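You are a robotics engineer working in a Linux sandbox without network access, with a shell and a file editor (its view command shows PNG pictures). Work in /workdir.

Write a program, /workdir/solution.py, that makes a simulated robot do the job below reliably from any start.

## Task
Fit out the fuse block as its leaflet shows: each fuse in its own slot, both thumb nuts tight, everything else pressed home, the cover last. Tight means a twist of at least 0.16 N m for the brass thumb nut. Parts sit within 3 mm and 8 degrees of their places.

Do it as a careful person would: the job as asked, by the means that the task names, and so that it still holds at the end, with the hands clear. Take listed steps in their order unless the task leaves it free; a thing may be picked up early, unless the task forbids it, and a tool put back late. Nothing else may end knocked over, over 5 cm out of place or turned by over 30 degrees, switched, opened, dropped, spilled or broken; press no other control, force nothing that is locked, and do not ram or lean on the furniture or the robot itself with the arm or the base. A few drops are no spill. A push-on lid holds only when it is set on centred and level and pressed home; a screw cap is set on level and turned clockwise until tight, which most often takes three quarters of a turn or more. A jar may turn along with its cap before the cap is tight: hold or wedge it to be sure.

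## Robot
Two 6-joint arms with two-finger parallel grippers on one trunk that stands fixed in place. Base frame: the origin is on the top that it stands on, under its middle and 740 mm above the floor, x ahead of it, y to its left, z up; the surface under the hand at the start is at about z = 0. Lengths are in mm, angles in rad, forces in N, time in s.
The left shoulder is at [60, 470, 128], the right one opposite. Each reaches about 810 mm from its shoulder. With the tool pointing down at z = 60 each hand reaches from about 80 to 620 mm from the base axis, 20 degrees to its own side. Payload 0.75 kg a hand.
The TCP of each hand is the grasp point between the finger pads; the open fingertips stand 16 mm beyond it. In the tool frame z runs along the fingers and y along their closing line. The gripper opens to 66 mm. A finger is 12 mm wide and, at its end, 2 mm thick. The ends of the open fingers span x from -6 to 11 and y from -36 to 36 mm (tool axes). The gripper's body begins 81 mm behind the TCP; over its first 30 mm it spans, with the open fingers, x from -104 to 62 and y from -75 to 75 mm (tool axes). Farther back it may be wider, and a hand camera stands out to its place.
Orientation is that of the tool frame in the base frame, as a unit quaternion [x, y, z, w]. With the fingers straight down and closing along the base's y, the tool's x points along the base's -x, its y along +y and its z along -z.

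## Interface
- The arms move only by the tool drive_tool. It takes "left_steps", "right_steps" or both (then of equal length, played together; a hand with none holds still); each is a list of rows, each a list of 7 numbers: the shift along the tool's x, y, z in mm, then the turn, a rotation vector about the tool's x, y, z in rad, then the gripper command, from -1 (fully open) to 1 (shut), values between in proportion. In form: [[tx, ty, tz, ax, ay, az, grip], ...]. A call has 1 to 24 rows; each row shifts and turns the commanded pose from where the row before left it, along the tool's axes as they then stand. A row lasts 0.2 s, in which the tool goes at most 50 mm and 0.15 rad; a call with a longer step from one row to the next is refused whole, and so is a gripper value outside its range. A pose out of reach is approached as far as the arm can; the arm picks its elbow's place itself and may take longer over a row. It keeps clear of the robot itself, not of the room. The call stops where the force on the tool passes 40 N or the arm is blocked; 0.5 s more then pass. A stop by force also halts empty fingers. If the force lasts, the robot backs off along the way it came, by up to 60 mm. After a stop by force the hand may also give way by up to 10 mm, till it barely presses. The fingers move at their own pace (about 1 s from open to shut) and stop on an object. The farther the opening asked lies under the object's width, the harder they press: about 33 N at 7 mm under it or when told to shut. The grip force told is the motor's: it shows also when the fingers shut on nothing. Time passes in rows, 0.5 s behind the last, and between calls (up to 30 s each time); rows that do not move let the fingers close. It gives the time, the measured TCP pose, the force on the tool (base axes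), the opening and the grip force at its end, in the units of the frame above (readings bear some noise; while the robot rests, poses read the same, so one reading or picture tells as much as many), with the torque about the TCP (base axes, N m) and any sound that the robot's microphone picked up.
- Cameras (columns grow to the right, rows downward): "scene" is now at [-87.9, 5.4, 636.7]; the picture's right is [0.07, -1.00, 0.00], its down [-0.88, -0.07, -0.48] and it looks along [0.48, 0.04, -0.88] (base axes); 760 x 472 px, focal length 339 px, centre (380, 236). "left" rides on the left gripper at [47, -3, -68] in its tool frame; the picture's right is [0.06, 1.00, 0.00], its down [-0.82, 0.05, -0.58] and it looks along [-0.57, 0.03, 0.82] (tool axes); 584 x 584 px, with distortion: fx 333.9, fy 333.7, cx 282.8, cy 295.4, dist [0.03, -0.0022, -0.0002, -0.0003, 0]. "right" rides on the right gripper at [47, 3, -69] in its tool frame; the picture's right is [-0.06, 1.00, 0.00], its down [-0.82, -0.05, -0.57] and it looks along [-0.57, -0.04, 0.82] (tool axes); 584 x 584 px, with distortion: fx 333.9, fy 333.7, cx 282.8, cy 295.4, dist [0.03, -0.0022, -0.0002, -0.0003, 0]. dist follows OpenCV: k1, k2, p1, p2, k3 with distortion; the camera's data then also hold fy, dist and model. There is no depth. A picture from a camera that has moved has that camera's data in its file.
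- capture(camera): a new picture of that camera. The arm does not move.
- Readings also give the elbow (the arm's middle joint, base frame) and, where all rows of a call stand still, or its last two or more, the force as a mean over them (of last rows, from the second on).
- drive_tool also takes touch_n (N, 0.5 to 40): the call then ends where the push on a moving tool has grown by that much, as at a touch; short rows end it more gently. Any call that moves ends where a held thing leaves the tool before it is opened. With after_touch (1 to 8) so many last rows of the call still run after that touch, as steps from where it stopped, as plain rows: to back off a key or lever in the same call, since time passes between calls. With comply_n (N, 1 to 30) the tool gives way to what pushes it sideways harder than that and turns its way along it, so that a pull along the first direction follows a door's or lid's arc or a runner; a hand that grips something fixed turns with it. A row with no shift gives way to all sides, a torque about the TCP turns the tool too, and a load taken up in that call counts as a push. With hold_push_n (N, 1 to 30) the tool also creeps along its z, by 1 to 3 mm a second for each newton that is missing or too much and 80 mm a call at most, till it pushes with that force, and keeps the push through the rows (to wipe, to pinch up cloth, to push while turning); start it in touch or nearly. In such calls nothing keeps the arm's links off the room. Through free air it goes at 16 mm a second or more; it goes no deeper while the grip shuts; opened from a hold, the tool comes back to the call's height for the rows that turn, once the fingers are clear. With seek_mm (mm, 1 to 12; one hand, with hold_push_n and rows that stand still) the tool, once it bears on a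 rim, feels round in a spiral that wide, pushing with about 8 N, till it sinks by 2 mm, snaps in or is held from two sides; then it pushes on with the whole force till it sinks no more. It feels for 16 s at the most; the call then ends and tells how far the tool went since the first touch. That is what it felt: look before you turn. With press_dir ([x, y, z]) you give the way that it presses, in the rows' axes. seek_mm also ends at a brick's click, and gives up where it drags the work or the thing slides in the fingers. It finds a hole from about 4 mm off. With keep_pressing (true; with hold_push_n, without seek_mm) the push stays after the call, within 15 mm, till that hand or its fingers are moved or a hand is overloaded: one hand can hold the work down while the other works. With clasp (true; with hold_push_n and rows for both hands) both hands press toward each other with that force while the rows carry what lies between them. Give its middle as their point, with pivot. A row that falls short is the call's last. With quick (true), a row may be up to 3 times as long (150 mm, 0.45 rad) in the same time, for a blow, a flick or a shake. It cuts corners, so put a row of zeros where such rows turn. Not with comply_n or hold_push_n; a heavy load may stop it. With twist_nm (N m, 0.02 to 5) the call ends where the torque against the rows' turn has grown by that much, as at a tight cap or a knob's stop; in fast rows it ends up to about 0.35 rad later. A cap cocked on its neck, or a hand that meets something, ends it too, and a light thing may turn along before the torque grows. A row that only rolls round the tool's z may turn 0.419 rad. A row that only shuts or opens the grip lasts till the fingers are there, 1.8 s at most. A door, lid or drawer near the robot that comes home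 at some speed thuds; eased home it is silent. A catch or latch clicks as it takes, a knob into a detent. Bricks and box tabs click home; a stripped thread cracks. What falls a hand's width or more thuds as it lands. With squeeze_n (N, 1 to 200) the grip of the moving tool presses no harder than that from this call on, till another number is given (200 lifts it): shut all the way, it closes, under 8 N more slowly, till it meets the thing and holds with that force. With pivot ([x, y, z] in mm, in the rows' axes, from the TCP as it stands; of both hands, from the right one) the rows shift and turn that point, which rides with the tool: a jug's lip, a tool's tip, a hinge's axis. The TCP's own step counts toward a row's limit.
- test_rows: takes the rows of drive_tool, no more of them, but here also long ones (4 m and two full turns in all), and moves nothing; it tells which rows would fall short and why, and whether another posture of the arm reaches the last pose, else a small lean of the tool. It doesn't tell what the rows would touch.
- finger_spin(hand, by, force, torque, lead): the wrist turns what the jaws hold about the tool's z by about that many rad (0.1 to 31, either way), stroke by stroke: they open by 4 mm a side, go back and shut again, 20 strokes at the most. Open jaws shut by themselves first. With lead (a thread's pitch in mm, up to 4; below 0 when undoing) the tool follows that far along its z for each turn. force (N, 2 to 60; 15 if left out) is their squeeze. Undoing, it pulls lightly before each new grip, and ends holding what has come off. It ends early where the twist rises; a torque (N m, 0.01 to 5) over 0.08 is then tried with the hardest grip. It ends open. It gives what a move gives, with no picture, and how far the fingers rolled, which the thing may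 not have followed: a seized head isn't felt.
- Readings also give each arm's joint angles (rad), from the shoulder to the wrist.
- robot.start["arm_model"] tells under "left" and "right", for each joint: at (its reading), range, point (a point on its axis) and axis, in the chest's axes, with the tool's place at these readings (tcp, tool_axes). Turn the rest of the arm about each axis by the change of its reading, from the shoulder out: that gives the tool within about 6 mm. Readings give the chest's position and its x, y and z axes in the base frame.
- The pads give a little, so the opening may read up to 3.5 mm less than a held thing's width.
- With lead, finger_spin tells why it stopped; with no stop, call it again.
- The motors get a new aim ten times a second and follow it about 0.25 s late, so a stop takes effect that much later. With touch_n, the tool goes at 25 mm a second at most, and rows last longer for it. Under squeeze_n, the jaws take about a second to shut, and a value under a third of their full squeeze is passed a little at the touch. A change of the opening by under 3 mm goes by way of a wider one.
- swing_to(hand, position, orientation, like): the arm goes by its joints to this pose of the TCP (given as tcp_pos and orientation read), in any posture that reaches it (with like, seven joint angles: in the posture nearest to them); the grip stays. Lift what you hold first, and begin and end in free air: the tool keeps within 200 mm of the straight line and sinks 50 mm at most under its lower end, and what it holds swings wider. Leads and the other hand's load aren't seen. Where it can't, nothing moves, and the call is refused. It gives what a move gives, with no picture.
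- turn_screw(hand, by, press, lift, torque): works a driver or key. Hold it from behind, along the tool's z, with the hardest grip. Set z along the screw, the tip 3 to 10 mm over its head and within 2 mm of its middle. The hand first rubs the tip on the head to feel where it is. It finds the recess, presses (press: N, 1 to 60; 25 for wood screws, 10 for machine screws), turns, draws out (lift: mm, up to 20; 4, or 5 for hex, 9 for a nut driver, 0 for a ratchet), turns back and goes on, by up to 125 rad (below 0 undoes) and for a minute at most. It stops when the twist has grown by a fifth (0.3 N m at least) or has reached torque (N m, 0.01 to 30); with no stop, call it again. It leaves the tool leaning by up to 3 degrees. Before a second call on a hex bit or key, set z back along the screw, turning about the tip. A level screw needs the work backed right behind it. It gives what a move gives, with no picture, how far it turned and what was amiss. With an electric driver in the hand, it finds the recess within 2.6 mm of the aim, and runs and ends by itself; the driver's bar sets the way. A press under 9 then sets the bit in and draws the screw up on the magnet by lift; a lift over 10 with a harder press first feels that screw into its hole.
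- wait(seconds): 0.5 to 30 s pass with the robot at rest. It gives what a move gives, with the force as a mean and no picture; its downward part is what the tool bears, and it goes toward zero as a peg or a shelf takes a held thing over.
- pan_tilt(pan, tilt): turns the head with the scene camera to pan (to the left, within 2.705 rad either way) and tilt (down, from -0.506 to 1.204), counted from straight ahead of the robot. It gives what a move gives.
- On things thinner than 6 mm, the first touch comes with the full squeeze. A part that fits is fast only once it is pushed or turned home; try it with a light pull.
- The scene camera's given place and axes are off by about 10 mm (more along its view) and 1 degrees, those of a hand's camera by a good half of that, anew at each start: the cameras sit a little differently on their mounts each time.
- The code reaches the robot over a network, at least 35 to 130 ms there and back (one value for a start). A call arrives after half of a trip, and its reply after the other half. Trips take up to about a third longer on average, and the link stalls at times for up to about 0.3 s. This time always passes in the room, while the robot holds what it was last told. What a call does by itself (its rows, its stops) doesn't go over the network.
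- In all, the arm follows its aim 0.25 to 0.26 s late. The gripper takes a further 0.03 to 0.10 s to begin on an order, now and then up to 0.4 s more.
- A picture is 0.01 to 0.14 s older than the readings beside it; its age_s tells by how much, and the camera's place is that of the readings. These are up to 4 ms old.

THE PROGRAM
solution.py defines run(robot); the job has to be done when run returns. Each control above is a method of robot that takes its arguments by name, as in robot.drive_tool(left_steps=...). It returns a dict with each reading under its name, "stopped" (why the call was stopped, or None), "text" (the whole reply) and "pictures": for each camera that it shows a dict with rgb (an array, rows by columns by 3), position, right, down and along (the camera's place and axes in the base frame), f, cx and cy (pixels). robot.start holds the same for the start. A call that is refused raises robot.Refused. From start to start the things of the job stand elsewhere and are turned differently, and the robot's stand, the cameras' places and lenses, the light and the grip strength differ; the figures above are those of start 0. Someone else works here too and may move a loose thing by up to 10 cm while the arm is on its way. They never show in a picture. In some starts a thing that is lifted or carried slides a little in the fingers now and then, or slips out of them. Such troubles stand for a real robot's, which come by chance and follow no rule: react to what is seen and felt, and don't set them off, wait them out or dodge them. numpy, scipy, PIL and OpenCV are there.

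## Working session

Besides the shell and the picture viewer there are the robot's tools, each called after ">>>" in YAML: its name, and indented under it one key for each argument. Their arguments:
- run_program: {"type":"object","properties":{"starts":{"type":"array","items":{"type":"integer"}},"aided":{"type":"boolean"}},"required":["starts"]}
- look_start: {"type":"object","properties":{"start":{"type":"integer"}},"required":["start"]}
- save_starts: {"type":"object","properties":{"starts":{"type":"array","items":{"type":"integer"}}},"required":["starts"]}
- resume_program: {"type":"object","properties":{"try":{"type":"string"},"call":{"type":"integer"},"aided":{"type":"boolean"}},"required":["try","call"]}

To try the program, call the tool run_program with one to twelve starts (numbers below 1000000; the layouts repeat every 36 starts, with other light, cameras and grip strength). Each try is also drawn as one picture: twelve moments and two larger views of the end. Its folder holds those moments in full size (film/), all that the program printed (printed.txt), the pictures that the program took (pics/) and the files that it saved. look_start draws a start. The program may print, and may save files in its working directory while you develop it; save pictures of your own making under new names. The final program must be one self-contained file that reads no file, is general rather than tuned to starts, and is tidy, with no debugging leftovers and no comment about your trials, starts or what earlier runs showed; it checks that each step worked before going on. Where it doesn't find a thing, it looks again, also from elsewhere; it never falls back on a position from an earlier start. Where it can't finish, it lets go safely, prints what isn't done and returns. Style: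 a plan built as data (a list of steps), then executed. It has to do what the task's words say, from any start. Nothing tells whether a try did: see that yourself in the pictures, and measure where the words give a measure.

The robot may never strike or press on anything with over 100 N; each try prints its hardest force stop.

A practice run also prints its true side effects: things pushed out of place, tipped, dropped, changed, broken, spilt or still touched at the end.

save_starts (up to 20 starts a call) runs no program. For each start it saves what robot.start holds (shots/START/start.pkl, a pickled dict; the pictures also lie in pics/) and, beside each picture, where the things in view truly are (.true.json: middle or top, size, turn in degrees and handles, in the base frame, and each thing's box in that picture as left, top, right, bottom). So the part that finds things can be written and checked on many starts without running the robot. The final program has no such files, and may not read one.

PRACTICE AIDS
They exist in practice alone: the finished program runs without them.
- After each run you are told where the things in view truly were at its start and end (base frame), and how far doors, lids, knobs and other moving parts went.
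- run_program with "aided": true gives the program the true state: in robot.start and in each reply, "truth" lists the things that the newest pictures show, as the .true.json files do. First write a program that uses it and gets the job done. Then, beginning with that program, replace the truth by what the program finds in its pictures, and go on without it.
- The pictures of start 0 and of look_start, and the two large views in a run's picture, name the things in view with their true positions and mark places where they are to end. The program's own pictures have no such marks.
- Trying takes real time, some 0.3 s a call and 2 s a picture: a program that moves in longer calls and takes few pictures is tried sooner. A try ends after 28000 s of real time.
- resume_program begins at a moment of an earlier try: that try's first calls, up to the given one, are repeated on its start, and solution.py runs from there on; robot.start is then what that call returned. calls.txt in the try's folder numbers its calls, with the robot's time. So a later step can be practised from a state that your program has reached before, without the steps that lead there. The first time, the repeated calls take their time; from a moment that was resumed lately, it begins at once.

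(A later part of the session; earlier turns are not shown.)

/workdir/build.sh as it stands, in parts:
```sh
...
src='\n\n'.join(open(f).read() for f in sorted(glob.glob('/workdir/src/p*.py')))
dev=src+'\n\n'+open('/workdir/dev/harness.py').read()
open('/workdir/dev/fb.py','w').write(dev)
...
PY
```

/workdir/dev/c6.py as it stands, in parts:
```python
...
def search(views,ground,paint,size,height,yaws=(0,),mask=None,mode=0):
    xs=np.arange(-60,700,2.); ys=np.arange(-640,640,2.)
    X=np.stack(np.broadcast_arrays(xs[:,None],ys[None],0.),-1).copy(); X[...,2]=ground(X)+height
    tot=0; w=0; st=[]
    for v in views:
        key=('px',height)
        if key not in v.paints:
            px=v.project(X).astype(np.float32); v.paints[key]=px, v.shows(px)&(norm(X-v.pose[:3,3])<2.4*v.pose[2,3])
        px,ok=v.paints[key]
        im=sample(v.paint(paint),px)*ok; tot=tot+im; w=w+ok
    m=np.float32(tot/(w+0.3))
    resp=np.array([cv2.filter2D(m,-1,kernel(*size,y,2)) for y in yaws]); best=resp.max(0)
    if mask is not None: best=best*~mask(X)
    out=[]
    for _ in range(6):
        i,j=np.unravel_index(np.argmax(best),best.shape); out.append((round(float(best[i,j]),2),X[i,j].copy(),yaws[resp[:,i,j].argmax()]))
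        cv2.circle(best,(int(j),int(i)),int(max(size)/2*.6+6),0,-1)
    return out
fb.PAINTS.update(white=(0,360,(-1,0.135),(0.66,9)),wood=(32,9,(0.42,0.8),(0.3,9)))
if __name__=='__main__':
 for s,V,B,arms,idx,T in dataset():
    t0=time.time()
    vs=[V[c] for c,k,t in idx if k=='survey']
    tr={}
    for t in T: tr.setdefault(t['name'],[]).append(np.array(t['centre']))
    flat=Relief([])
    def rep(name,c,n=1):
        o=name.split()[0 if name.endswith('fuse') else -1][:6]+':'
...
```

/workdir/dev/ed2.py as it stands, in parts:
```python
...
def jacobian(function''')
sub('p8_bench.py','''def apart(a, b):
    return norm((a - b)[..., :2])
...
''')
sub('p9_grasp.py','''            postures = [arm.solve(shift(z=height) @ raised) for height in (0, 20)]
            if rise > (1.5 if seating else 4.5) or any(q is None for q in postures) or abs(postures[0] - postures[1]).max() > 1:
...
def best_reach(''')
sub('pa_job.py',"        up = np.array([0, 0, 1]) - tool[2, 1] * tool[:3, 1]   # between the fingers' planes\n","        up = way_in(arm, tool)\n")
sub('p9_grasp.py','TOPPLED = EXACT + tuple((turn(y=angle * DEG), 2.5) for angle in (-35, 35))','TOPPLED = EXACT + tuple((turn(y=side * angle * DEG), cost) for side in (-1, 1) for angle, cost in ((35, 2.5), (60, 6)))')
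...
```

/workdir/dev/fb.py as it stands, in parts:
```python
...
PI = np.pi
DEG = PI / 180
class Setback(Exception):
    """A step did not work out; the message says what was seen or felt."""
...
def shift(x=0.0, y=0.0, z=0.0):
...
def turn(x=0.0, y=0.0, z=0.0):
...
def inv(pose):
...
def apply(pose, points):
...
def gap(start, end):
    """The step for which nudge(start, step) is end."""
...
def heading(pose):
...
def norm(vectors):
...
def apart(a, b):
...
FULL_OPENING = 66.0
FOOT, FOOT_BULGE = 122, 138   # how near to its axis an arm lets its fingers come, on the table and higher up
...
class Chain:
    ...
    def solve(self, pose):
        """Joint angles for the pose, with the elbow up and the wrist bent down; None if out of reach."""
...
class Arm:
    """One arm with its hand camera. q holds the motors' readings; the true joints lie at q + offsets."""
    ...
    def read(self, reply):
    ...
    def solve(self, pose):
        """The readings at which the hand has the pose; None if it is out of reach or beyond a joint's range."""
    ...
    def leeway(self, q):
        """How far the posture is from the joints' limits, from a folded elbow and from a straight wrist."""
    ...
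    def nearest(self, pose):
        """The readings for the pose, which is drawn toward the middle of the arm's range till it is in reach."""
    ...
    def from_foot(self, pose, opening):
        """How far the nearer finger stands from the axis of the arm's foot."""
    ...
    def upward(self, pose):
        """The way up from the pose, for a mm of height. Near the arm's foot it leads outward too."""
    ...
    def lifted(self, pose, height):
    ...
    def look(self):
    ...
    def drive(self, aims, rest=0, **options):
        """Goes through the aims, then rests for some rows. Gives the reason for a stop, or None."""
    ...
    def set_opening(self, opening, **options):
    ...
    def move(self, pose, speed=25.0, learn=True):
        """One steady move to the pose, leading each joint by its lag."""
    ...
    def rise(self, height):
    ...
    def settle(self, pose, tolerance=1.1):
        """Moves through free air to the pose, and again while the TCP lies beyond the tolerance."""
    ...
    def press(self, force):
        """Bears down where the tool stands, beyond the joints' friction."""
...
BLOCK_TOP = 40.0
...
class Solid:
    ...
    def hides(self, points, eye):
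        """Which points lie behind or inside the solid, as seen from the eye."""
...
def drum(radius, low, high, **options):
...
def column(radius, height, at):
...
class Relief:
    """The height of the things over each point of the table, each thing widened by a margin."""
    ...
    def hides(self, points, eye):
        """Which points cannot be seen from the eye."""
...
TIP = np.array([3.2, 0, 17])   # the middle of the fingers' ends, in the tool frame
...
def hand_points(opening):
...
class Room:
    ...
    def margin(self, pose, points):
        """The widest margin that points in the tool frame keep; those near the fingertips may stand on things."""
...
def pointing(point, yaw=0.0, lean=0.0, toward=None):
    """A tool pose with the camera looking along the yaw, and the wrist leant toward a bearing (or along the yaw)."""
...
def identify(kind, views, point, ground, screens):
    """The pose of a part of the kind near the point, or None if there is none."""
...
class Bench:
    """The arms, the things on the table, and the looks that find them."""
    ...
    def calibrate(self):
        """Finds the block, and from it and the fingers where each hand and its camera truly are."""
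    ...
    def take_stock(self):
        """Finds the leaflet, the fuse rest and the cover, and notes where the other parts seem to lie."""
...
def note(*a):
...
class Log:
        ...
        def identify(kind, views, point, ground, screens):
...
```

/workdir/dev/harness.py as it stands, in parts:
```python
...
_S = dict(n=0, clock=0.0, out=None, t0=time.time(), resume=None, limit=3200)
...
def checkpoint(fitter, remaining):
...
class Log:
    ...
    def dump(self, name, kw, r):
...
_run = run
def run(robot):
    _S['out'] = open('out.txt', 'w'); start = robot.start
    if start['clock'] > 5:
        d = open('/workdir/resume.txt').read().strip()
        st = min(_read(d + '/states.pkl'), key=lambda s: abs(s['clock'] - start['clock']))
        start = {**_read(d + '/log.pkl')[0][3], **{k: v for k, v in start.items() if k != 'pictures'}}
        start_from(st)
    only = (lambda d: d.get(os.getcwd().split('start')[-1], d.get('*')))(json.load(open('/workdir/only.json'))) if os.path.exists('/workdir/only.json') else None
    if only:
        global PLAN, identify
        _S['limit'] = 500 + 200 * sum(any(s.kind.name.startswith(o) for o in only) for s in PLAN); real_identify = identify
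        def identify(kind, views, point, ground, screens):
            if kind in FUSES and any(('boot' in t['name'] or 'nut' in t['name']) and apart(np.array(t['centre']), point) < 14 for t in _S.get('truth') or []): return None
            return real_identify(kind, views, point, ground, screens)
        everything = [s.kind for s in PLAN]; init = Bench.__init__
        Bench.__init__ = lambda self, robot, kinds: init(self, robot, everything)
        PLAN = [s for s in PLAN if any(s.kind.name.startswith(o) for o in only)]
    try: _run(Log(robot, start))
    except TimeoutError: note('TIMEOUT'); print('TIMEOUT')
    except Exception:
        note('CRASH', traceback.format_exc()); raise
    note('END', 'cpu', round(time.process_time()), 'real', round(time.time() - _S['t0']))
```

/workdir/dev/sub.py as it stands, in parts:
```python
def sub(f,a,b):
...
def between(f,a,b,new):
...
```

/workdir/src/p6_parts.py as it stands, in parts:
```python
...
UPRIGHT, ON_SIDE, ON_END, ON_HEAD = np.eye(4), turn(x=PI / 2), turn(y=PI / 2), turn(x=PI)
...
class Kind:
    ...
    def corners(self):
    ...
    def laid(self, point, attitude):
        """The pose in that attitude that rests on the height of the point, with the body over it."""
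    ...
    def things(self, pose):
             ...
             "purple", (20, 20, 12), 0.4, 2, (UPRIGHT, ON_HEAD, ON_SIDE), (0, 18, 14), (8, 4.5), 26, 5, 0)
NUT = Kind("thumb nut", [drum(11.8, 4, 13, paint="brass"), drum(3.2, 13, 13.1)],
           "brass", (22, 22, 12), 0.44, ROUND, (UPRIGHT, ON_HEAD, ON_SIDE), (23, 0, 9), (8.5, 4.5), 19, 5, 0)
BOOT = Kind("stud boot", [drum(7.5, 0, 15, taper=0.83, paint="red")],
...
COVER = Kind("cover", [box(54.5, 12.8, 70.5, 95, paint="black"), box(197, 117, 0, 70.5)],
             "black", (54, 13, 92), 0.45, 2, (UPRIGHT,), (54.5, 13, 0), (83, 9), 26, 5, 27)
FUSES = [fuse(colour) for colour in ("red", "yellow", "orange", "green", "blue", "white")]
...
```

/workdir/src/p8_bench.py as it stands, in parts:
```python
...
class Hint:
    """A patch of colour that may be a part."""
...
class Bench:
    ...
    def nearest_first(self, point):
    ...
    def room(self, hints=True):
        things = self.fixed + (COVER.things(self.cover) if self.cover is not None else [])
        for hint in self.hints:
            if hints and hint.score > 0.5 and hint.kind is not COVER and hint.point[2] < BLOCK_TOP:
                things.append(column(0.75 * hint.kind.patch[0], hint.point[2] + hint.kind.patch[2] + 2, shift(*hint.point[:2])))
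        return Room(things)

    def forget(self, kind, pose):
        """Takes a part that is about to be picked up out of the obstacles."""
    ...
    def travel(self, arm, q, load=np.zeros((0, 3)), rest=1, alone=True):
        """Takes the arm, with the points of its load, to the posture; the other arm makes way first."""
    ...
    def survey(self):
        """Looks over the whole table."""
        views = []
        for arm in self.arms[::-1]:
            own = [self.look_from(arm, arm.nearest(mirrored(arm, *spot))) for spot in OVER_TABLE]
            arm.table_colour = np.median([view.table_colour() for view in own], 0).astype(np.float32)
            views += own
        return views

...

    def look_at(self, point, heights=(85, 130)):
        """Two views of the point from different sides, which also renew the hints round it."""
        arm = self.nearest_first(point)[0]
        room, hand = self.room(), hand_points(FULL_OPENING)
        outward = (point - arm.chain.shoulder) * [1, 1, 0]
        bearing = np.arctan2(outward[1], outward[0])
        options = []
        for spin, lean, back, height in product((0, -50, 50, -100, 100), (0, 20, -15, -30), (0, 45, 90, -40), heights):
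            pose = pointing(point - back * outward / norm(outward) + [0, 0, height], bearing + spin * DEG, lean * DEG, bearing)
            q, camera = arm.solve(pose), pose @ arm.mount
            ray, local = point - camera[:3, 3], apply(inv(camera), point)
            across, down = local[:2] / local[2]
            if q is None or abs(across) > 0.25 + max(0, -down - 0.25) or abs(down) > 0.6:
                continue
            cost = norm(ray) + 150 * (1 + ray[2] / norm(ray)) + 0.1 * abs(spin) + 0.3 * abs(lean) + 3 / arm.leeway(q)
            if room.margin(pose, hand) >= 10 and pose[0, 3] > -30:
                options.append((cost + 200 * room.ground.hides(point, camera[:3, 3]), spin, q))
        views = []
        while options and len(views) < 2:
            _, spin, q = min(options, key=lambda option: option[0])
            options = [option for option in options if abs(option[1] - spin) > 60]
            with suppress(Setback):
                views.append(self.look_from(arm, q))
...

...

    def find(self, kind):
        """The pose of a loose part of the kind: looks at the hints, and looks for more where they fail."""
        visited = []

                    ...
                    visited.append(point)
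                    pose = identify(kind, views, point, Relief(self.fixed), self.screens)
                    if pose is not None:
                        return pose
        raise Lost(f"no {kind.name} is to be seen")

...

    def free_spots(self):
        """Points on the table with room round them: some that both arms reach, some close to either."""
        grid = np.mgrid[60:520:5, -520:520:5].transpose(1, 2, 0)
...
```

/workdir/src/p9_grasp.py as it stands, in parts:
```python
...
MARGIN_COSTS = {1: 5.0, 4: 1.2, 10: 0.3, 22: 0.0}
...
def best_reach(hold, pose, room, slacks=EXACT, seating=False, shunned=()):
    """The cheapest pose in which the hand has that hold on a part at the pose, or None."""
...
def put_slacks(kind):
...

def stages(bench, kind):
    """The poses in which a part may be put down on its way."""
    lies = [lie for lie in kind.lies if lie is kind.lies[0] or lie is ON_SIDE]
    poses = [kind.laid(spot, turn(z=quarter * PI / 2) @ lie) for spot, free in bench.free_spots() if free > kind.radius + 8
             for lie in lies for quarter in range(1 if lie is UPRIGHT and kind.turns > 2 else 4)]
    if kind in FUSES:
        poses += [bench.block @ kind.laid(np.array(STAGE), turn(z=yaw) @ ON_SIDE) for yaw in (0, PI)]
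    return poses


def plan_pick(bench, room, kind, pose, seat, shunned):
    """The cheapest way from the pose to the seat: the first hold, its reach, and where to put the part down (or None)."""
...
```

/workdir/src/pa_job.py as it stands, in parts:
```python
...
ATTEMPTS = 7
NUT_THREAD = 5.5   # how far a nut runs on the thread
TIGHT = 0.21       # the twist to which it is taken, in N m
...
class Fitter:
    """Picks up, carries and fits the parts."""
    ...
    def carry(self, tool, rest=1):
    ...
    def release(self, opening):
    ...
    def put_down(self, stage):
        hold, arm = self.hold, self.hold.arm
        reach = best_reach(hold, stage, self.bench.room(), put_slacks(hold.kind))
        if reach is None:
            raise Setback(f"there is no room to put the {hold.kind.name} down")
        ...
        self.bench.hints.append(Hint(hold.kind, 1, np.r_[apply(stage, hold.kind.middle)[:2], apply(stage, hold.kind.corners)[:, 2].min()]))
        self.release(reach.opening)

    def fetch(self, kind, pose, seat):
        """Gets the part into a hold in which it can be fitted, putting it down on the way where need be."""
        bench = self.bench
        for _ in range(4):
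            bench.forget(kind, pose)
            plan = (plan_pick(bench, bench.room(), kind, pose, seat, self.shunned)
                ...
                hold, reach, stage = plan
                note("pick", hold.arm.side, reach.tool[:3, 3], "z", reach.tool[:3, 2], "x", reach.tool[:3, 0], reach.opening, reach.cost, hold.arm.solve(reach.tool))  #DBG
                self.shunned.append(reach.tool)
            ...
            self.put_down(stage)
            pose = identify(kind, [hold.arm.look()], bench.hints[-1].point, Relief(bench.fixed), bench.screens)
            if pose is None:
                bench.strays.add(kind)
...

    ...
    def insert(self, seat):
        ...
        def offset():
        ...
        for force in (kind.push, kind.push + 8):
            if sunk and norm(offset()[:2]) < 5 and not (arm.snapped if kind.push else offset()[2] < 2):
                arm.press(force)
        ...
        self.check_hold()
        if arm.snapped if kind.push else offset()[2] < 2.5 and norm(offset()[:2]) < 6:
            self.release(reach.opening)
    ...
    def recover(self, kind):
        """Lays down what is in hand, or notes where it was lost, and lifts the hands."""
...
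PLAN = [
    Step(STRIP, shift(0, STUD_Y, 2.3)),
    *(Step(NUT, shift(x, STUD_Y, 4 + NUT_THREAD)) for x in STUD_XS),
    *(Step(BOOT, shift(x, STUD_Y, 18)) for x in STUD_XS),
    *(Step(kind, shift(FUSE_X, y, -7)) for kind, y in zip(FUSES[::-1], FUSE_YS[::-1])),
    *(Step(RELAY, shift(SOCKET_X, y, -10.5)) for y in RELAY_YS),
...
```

```bash
cd /workdir/dev; cat sub.py; cat g9.py | head -50; cat > ed1.py <<'E'
from sub import *
# --- nut model with collar and hole at both ends
sub('p6_parts.py','''NUT = Kind("thumb nut", [drum(11.8, 4, 13, paint="brass"), drum(3.2, 13, 13.1)],''',
'''NUT = Kind("thumb nut", [drum(11.8, 4, 13, paint="brass"), drum(3.2, 13, 13.1), drum(6.5, 0, 4), drum(3.2, -0.1, 0)],''')
# --- obstacles
sub('p8_bench.py','''            if hints and hint.score > 0.5 and hint.kind is not COVER and hint.point[2] < BLOCK_TOP:
                things.append(column(0.75 * hint.kind.patch[0], hint.point[2] + hint.kind.patch[2] + 2, shift(*hint.point[:2])))
''','''            if hints and hint.score > 0.5 and hint.kind is not COVER and hint.point[2] < 1:
                things.append(column(0.75 * hint.kind.patch[0], hint.kind.patch[2] + 2, shift(*hint.point[:2])))
''')
between('p8_bench.py','    def look_at(self, point, heights','        views = []\n        while options','''    def look_at(self, point, heights=(85, 130), aside=0):
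        """Two views of the point from different sides, which also renew the hints round it.

        They are as steep as may be, or at about 45 degrees if the hand is to stand aside by some way.
        """
        arm = self.nearest_first(point)[0]
        room, hand = self.room(), hand_points(FULL_OPENING)
        outward = (point - arm.chain.shoulder) * [1, 1, 0]
        bearing = np.arctan2(outward[1], outward[0])
        options = []
        for spin, lean, back, height in product((0, -50, 50, -100, 100), (0, 20, -15, -30), (0, 45, 90, -40), heights):
            yaw = bearing + spin * DEG
            stand = point - back * outward / norm(outward) + [-aside * np.cos(yaw), -aside * np.sin(yaw), height]
            pose = pointing(stand, yaw, lean * DEG, bearing)
            q, camera = arm.solve(pose), pose @ arm.mount
            ray, local = point - camera[:3, 3], apply(inv(camera), point)
            across, down = local[:2] / local[2]
            if q is None or abs(across) > 0.25 + max(0, -down - 0.25) or abs(down) > 0.6:
                continue
            slope = -ray[2] / norm(ray)
            cost = norm(ray) + (800 * abs(slope - 0.7) if aside else 150 * (1 - slope)) + 0.1 * abs(spin) + 0.3 * abs(lean)
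            if room.margin(pose, hand) >= 10 and pose[0, 3] > -30:
                options.append((cost + 3 / arm.leeway(q) + 200 * room.ground.hides(point, camera[:3, 3]), spin, q))
''')
sub('p8_bench.py','''                    pose = identify(kind, views, point, Relief(self.fixed), self.screens)
                    if pose is not None:
                        return pose
''','''                    pose = self.examine(kind, views, point)
                    if pose is not None:
                        return pose
''')
sub('p8_bench.py','''    def find(self, kind):
''','''    def examine(self, kind, views, point):
        """The pose of a part of the kind near the point, or None. One that may lie oddly is looked at from the side too."""
        ground = Relief(self.fixed)
        pose = identify(kind, views, point, ground, self.screens)
        if pose is not None and (kind in self.strays or abs(pose[2, 2] - kind.lies[0][2, 2]) > 0.1):
            middle = apply(pose, kind.middle)
            views = views + self.look_at(middle, heights=(62, 85), aside=75)
            pose = identify(kind, views, np.r_[middle[:2], point[2]], ground, self.screens)
        return pose

    def find(self, kind):
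''')
sub('p8_bench.py','''    def free_spots(self):
''','''    def way_out(self, point):
        """The level direction that leads away from the things round the point."""
        ring = np.array([[np.cos(angle), np.sin(angle), 0] for angle in np.arange(24) * PI / 12])
        relief = self.room().widened[2]
        way = -sum(np.minimum(relief(point + radius * ring), 50) for radius in (15, 30, 45, 60)) @ ring + [0.1, 0, 0]
        return way / norm(way)

    def free_spots(self):
''')
# --- stages
between('p9_grasp.py','def stages(bench, kind):','    if kind in FUSES:\n        poses +=','''def stages(bench, kind):
    """The poses in which a part may be put down on its way."""
    poses = [kind.laid(spot, turn(z=quarter * PI / 2) @ lie) for spot, free in bench.free_spots() if free > kind.radius + 8
             for lie in kind.lies[:1 if kind in FUSES else None]
             for quarter in range(1 if lie is not ON_SIDE and kind.turns > 2 else 4)]
''')
sub('pa_job.py','''        reach = best_reach(hold, stage, self.bench.room(), put_slacks(hold.kind))
''','''        reach = (best_reach(hold, stage, self.bench.room(), put_slacks(hold.kind))
                 or best_reach(hold, stage, self.bench.room(hints=False), put_slacks(hold.kind)))
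''')
sub('pa_job.py','''    def fetch(self, kind, pose, seat):
''','''    def drag(self, kind, pose):
        """Draws a part that the fingers do not get round toward the open table, under their shut tips."""
        bench, body = self.bench, apply(pose, kind.shape[0].corners)
        way = bench.way_out(body.mean(0))
        top, bearing = np.r_[body.mean(0)[:2], body[:, 2].max()] + 2 * way, np.arctan2(way[1], way[0])
        room, options = bench.room(), []
        for arm, spin, lean in product(bench.arms, range(0, 360, 45), (0, 15, 30, 45)):
            tool = pointing(top, bearing + spin * DEG, lean * DEG, bearing) @ shift(*-TIP)
            postures = [arm.solve(shift(*step) @ tool) for step in (0 * way, DRAG * way, 25 * arm.upward(tool))]
            if all(q is not None for q in postures) and np.ptp(postures, axis=0).max() < 1 and arm.from_foot(tool, 0) > FOOT + 5:
                cost = MARGIN_COSTS.get(room.margin(tool, hand_points(0)), 50) + lean / 30 + 0.2 / min(map(arm.leeway, postures))
                options.append((cost, arm, tool))
        if not options:
            raise Setback(f"no hand gets at the {kind.name}")
        _, arm, tool = min(options, key=lambda option: option[0])
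        note("drag", arm.side, top, way, tool[:3, 2], _)  #DBG
        self.touch(arm, tool)
        arm.move(shift(*DRAG * way - [0, 0, 4]) @ tool, learn=False)
        note("dragged", gap(tool, arm.pose())[:3], arm.reply[arm.side + "_contact_force"])  #DBG
        arm.rise(40)
        bench.hints.append(Hint(kind, 1, (top + DRAG * way) * [1, 1, 0]))

    def touch(self, arm, tool):
        """Shuts the empty fingers and brings them down on what lies at the pose."""
        arm.set_opening(0, squeeze_n=200)
        self.bench.travel(arm, arm.nearest(arm.lifted(tool, 25)))
        arm.settle(arm.lifted(tool, 6))
        arm.move(shift(z=-4) @ tool, 12, learn=False)
        note("touch", gap(tool, arm.pose())[:3], arm.reply[arm.side + "_contact_force"])  #DBG

    def fetch(self, kind, pose, seat):
''')
between('pa_job.py','''        for _ in range(4):
            bench.forget(kind, pose)''','''                note("pick", hold.arm.side''','''        for _ in range(6):
            bench.forget(kind, pose)
            plan = sum(apart(tool[:3, 3], apply(pose, kind.middle)) < 30 for tool in self.shunned) != 2 and (
                plan_pick(bench, bench.room(), kind, pose, seat, self.shunned)
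                or plan_pick(bench, bench.room(hints=False), kind, pose, seat, self.shunned))
            try:
                if not plan:
                    self.shunned.append(shift(*apply(pose, kind.middle)))
                    self.drag(kind, pose)
                    pose = bench.find(kind)
                    continue
                hold, reach, stage = plan
''')
sub('pa_job.py','''            pose = identify(kind, [hold.arm.look()], bench.hints[-1].point, Relief(bench.fixed), bench.screens)
''','''            pose = bench.examine(kind, [hold.arm.look()], bench.hints[-1].point)
''')
sub('pa_job.py','''NUT_THREAD = 5.5 ''','''DRAG = 45          # how far a part is drawn out of a tight place
NUT_THREAD = 5.5 ''')
sub('pa_job.py','''not (arm.snapped if kind.push else offset()[2] < 2):''','''not (arm.snapped if kind.push else offset()[2] < 3.5):''')
sub('pa_job.py','''else offset()[2] < 2.5 and norm''','''else offset()[2] < 4.5 and norm''')
E
python3 ed1.py; cd ..; ./build.sh; git -C /workdir status 2>/dev/null | head -1
```

```text
def sub(f,a,b):
    f='/workdir/src/'+f; s=open(f).read(); assert s.count(a)==1,(f,s.count(a),a); open(f,'w').write(s.replace(a,b))
def between(f,a,b,new):
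    f='/workdir/src/'+f; s=open(f).read(); i=s.index(a); j=s.index(b,i) if b else len(s); open(f,'w').write(s[:i]+new+s[j:])
from rep import *
exec(open(sys.argv[2]).read()) if len(sys.argv)>2 else None
cases=pickle.load(open('cases.pkl','rb')); R={}; false=[]
for d,ns,name,p,t in cases[int(sys.argv[1])::2]:
    if d not in R: R={d:Run(d)}
    r=R[d]; vs=[r.view(n) for n in ns]; b=r.at(ns[-1]); k=fb._KINDS[name]; g=Relief(b.fixed)
    b.loose=[k]; b.hints=[]; b.strays={k}; b.take_hints(vs,p[:2]+[[-60],[60]],close=True)
    near=[h for h in b.hints if apart(h.point,p)<40]
    if not near:
        if t: print('no hint',d[-7:],name)
        continue
    p=max(near,key=lambda h:h.score).point
    a,m1=recognise(k,vs,p,g,b.screens); f,m2=recognise(k,vs,p,g,b.screens,any_way=True)
    if t is None: false.append((round(m1,2),round(m2,2),int(p[2]))); continue
    if t['centre'][2]<4 and m2<m1+0.06 and m1>0.52: continue
    c=lambda P:(apply(P,[0,0,10])-t['centre']).round().astype(int)
    print(d[-7:],name[:5],'true',t['centre'][2],t['tilt'],'level %.2f'%m1,c(a),'free %.2f'%m2,c(f),'tilt %.0f'%np.degrees(np.arccos(f[2,2])),flush=True)
print('false',[(float(a),float(b),c) for a,b,c in sorted(false,key=lambda x:-x[1])][:9])
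```

```bash
cd /workdir/dev; cat > ed2.py <<'E'
from sub import *
sub('p6_parts.py','(23, 0, 9), (8.5, 4.5)','(23, 0, 13), (8.5, 4.5)')
sub('pa_job.py','''            self.release(reach.opening)
            if kind.push and not arm.snapped:
''','''            self.release(reach.opening)
            if kind in FUSES:
                self.press_home(arm, apply(seat, [0, 0, kind.corners[:, 2].max() + 1]), kind.push)
            if kind.push and not arm.snapped:
''')
sub('pa_job.py','''    def fetch(self, kind, pose, seat):
''','''    def press_home(self, arm, top, force):
        """Presses on a part with the shut fingers, their ends lying across it."""
        tools = [pointing(top, heading(self.bench.block) + yaw) @ shift(*-TIP) for yaw in (-PI / 2, PI / 2)]
        self.touch(arm, max(tools, key=lambda tool: -np.inf if arm.solve(tool) is None else arm.leeway(arm.solve(tool))))
        arm.press(force)
        note("pressed", apply(arm.pose(), TIP) - top, arm.reply[arm.side + "_contact_force"])  #DBG
        arm.press(3)
        arm.rise(40)

    def fetch(self, kind, pose, seat):
''')
E
python3 ed2.py
cat >> harness.py <<'E'

# ---- cases for offline tuning, and the drop test
_look, _identify = Arm.look, identify
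def _tagged(self):
    v = _look(self); v.n = _S['n']; return v
Arm.look = _tagged
_TRUE = {'cover': 'clear cover', 'thumb nut': 'brass thumb nut', 'stud boot': 'red stud boot', 'relay': 'black relay', 'flasher': 'silver flasher can'}
def _true(kind, point, r=30):
    return min([t for t in _S.get('truth') or [] if t['name'] == _TRUE.get(kind.name, kind.name) and apart(np.array(t['centre']), point) < r],
               key=lambda t: apart(np.array(t['centre']), point), default=None)
def identify(kind, views, point, ground, screens):
    pose = _identify(kind, views, point, ground, screens)
    if _S['out']:
        t = _true(kind, point)
        with open('cases.pkl', 'ab') as f: pickle.dump(([v.n for v in views], kind.name, point, t), f)
        note('  ident', len(views), None if pose is None else round(np.degrees(np.arccos(np.clip(pose[2, 2], -1, 1)))), 'true', t and (t['centre'], t['tilt']))
    return pose

def drop_test(robot, names):
    bench = Bench(robot, [s.kind for s in PLAN]); fitter = Fitter(bench); rnd = np.random.default_rng(int(os.getcwd().split('start')[-1]))
    bench.calibrate(); bench.take_stock()
    for name in names:
        step = next(s for s in PLAN if s.kind.name.startswith(name)); kind, seat = step.kind, bench.block @ step.seat
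        checkpoint(fitter, [step]); dropped = False
        for _ in range(6):
            try:
                fitter.fetch(kind, bench.find(kind), seat); hold = fitter.hold; arm = hold.arm
                spots = bench.free_spots(); spot = spots[3 + (arm.side == 'right')][0]
                fitter.carry(shift(*spot + [0, 0, 110] - arm.pose()[:3, 3]) @ arm.pose(), rest=2); arm.look()
                t = _true(kind, apply(arm.pose() @ hold.held, kind.middle))
                note('HELD', kind.name, 'after drop' if dropped else 'first', 'believed', round(np.degrees(np.arccos((arm.pose() @ hold.held)[2, 2]))), 'true', t and t['tilt'])
                if dropped:
                    fitter.recover(kind); bench.strays.discard(kind); break
                for _ in range(50):
                    tool = pointing(spot + [0, 0, rnd.uniform(70, 170)], rnd.uniform(-1.5, 1.5), rnd.uniform(0, 1.1), rnd.uniform(-PI, PI))
                    if arm.solve(tool) is not None: break
                fitter.carry(tool); arm.set_opening(66); arm.drive([], rest=3); dropped = True; arm.grip = 1
                raise Setback('dropped on purpose')
            except Setback as e:
                note('SETBACK', e); fitter.recover(kind)
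                if isinstance(e, Lost): break
        else: note('GAVE UP', kind.name)
E
python3 - <<'E'
s=open('/workdir/dev/harness.py').read()
s=s.replace("""    if only:
        global PLAN, identify
""","""    job = _run
    if only and only[0] == 'drop':
        job = partial(drop_test, names=only[1:]); _S['limit'] = 2200
    elif only:
        global PLAN, identify
""").replace("try: _run(Log(robot, start))","try: job(Log(robot, start))")
open('/workdir/dev/harness.py','w').write(s)
import json
k=['main','thumb','stud','relay','flasher']
only={str(s):['drop']+[k[(i+j)%5] for j in range(5)]+['thumb','stud'][i%2:][:1] for i,s in enumerate((1,2,3,4,5,7,14,16))}
only['102']=['red','white']; only['99']=['green','white']
json.dump(only,open('/workdir/only.json','w')); print(only)
E
cd ..; ./build.sh dev
```

```text
{'1': ['drop', 'main', 'thumb', 'stud', 'relay', 'flasher', 'thumb'], '2': ['drop', 'thumb', 'stud', 'relay', 'flasher', 'main', 'stud'], '3': ['drop', 'stud', 'relay', 'flasher', 'main', 'thumb', 'thumb'], '4': ['drop', 'relay', 'flasher', 'main', 'thumb', 'stud', 'stud'], '5': ['drop', 'flasher', 'main', 'thumb', 'stud', 'relay', 'thumb'], '7': ['drop', 'main', 'thumb', 'stud', 'relay', 'flasher', 'stud'], '14': ['drop', 'thumb', 'stud', 'relay', 'flasher', 'main', 'thumb'], '16': ['drop', 'stud', 'relay', 'flasher', 'main', 'thumb', 'stud'], '102': ['red', 'white'], '99': ['green', 'white']}
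```

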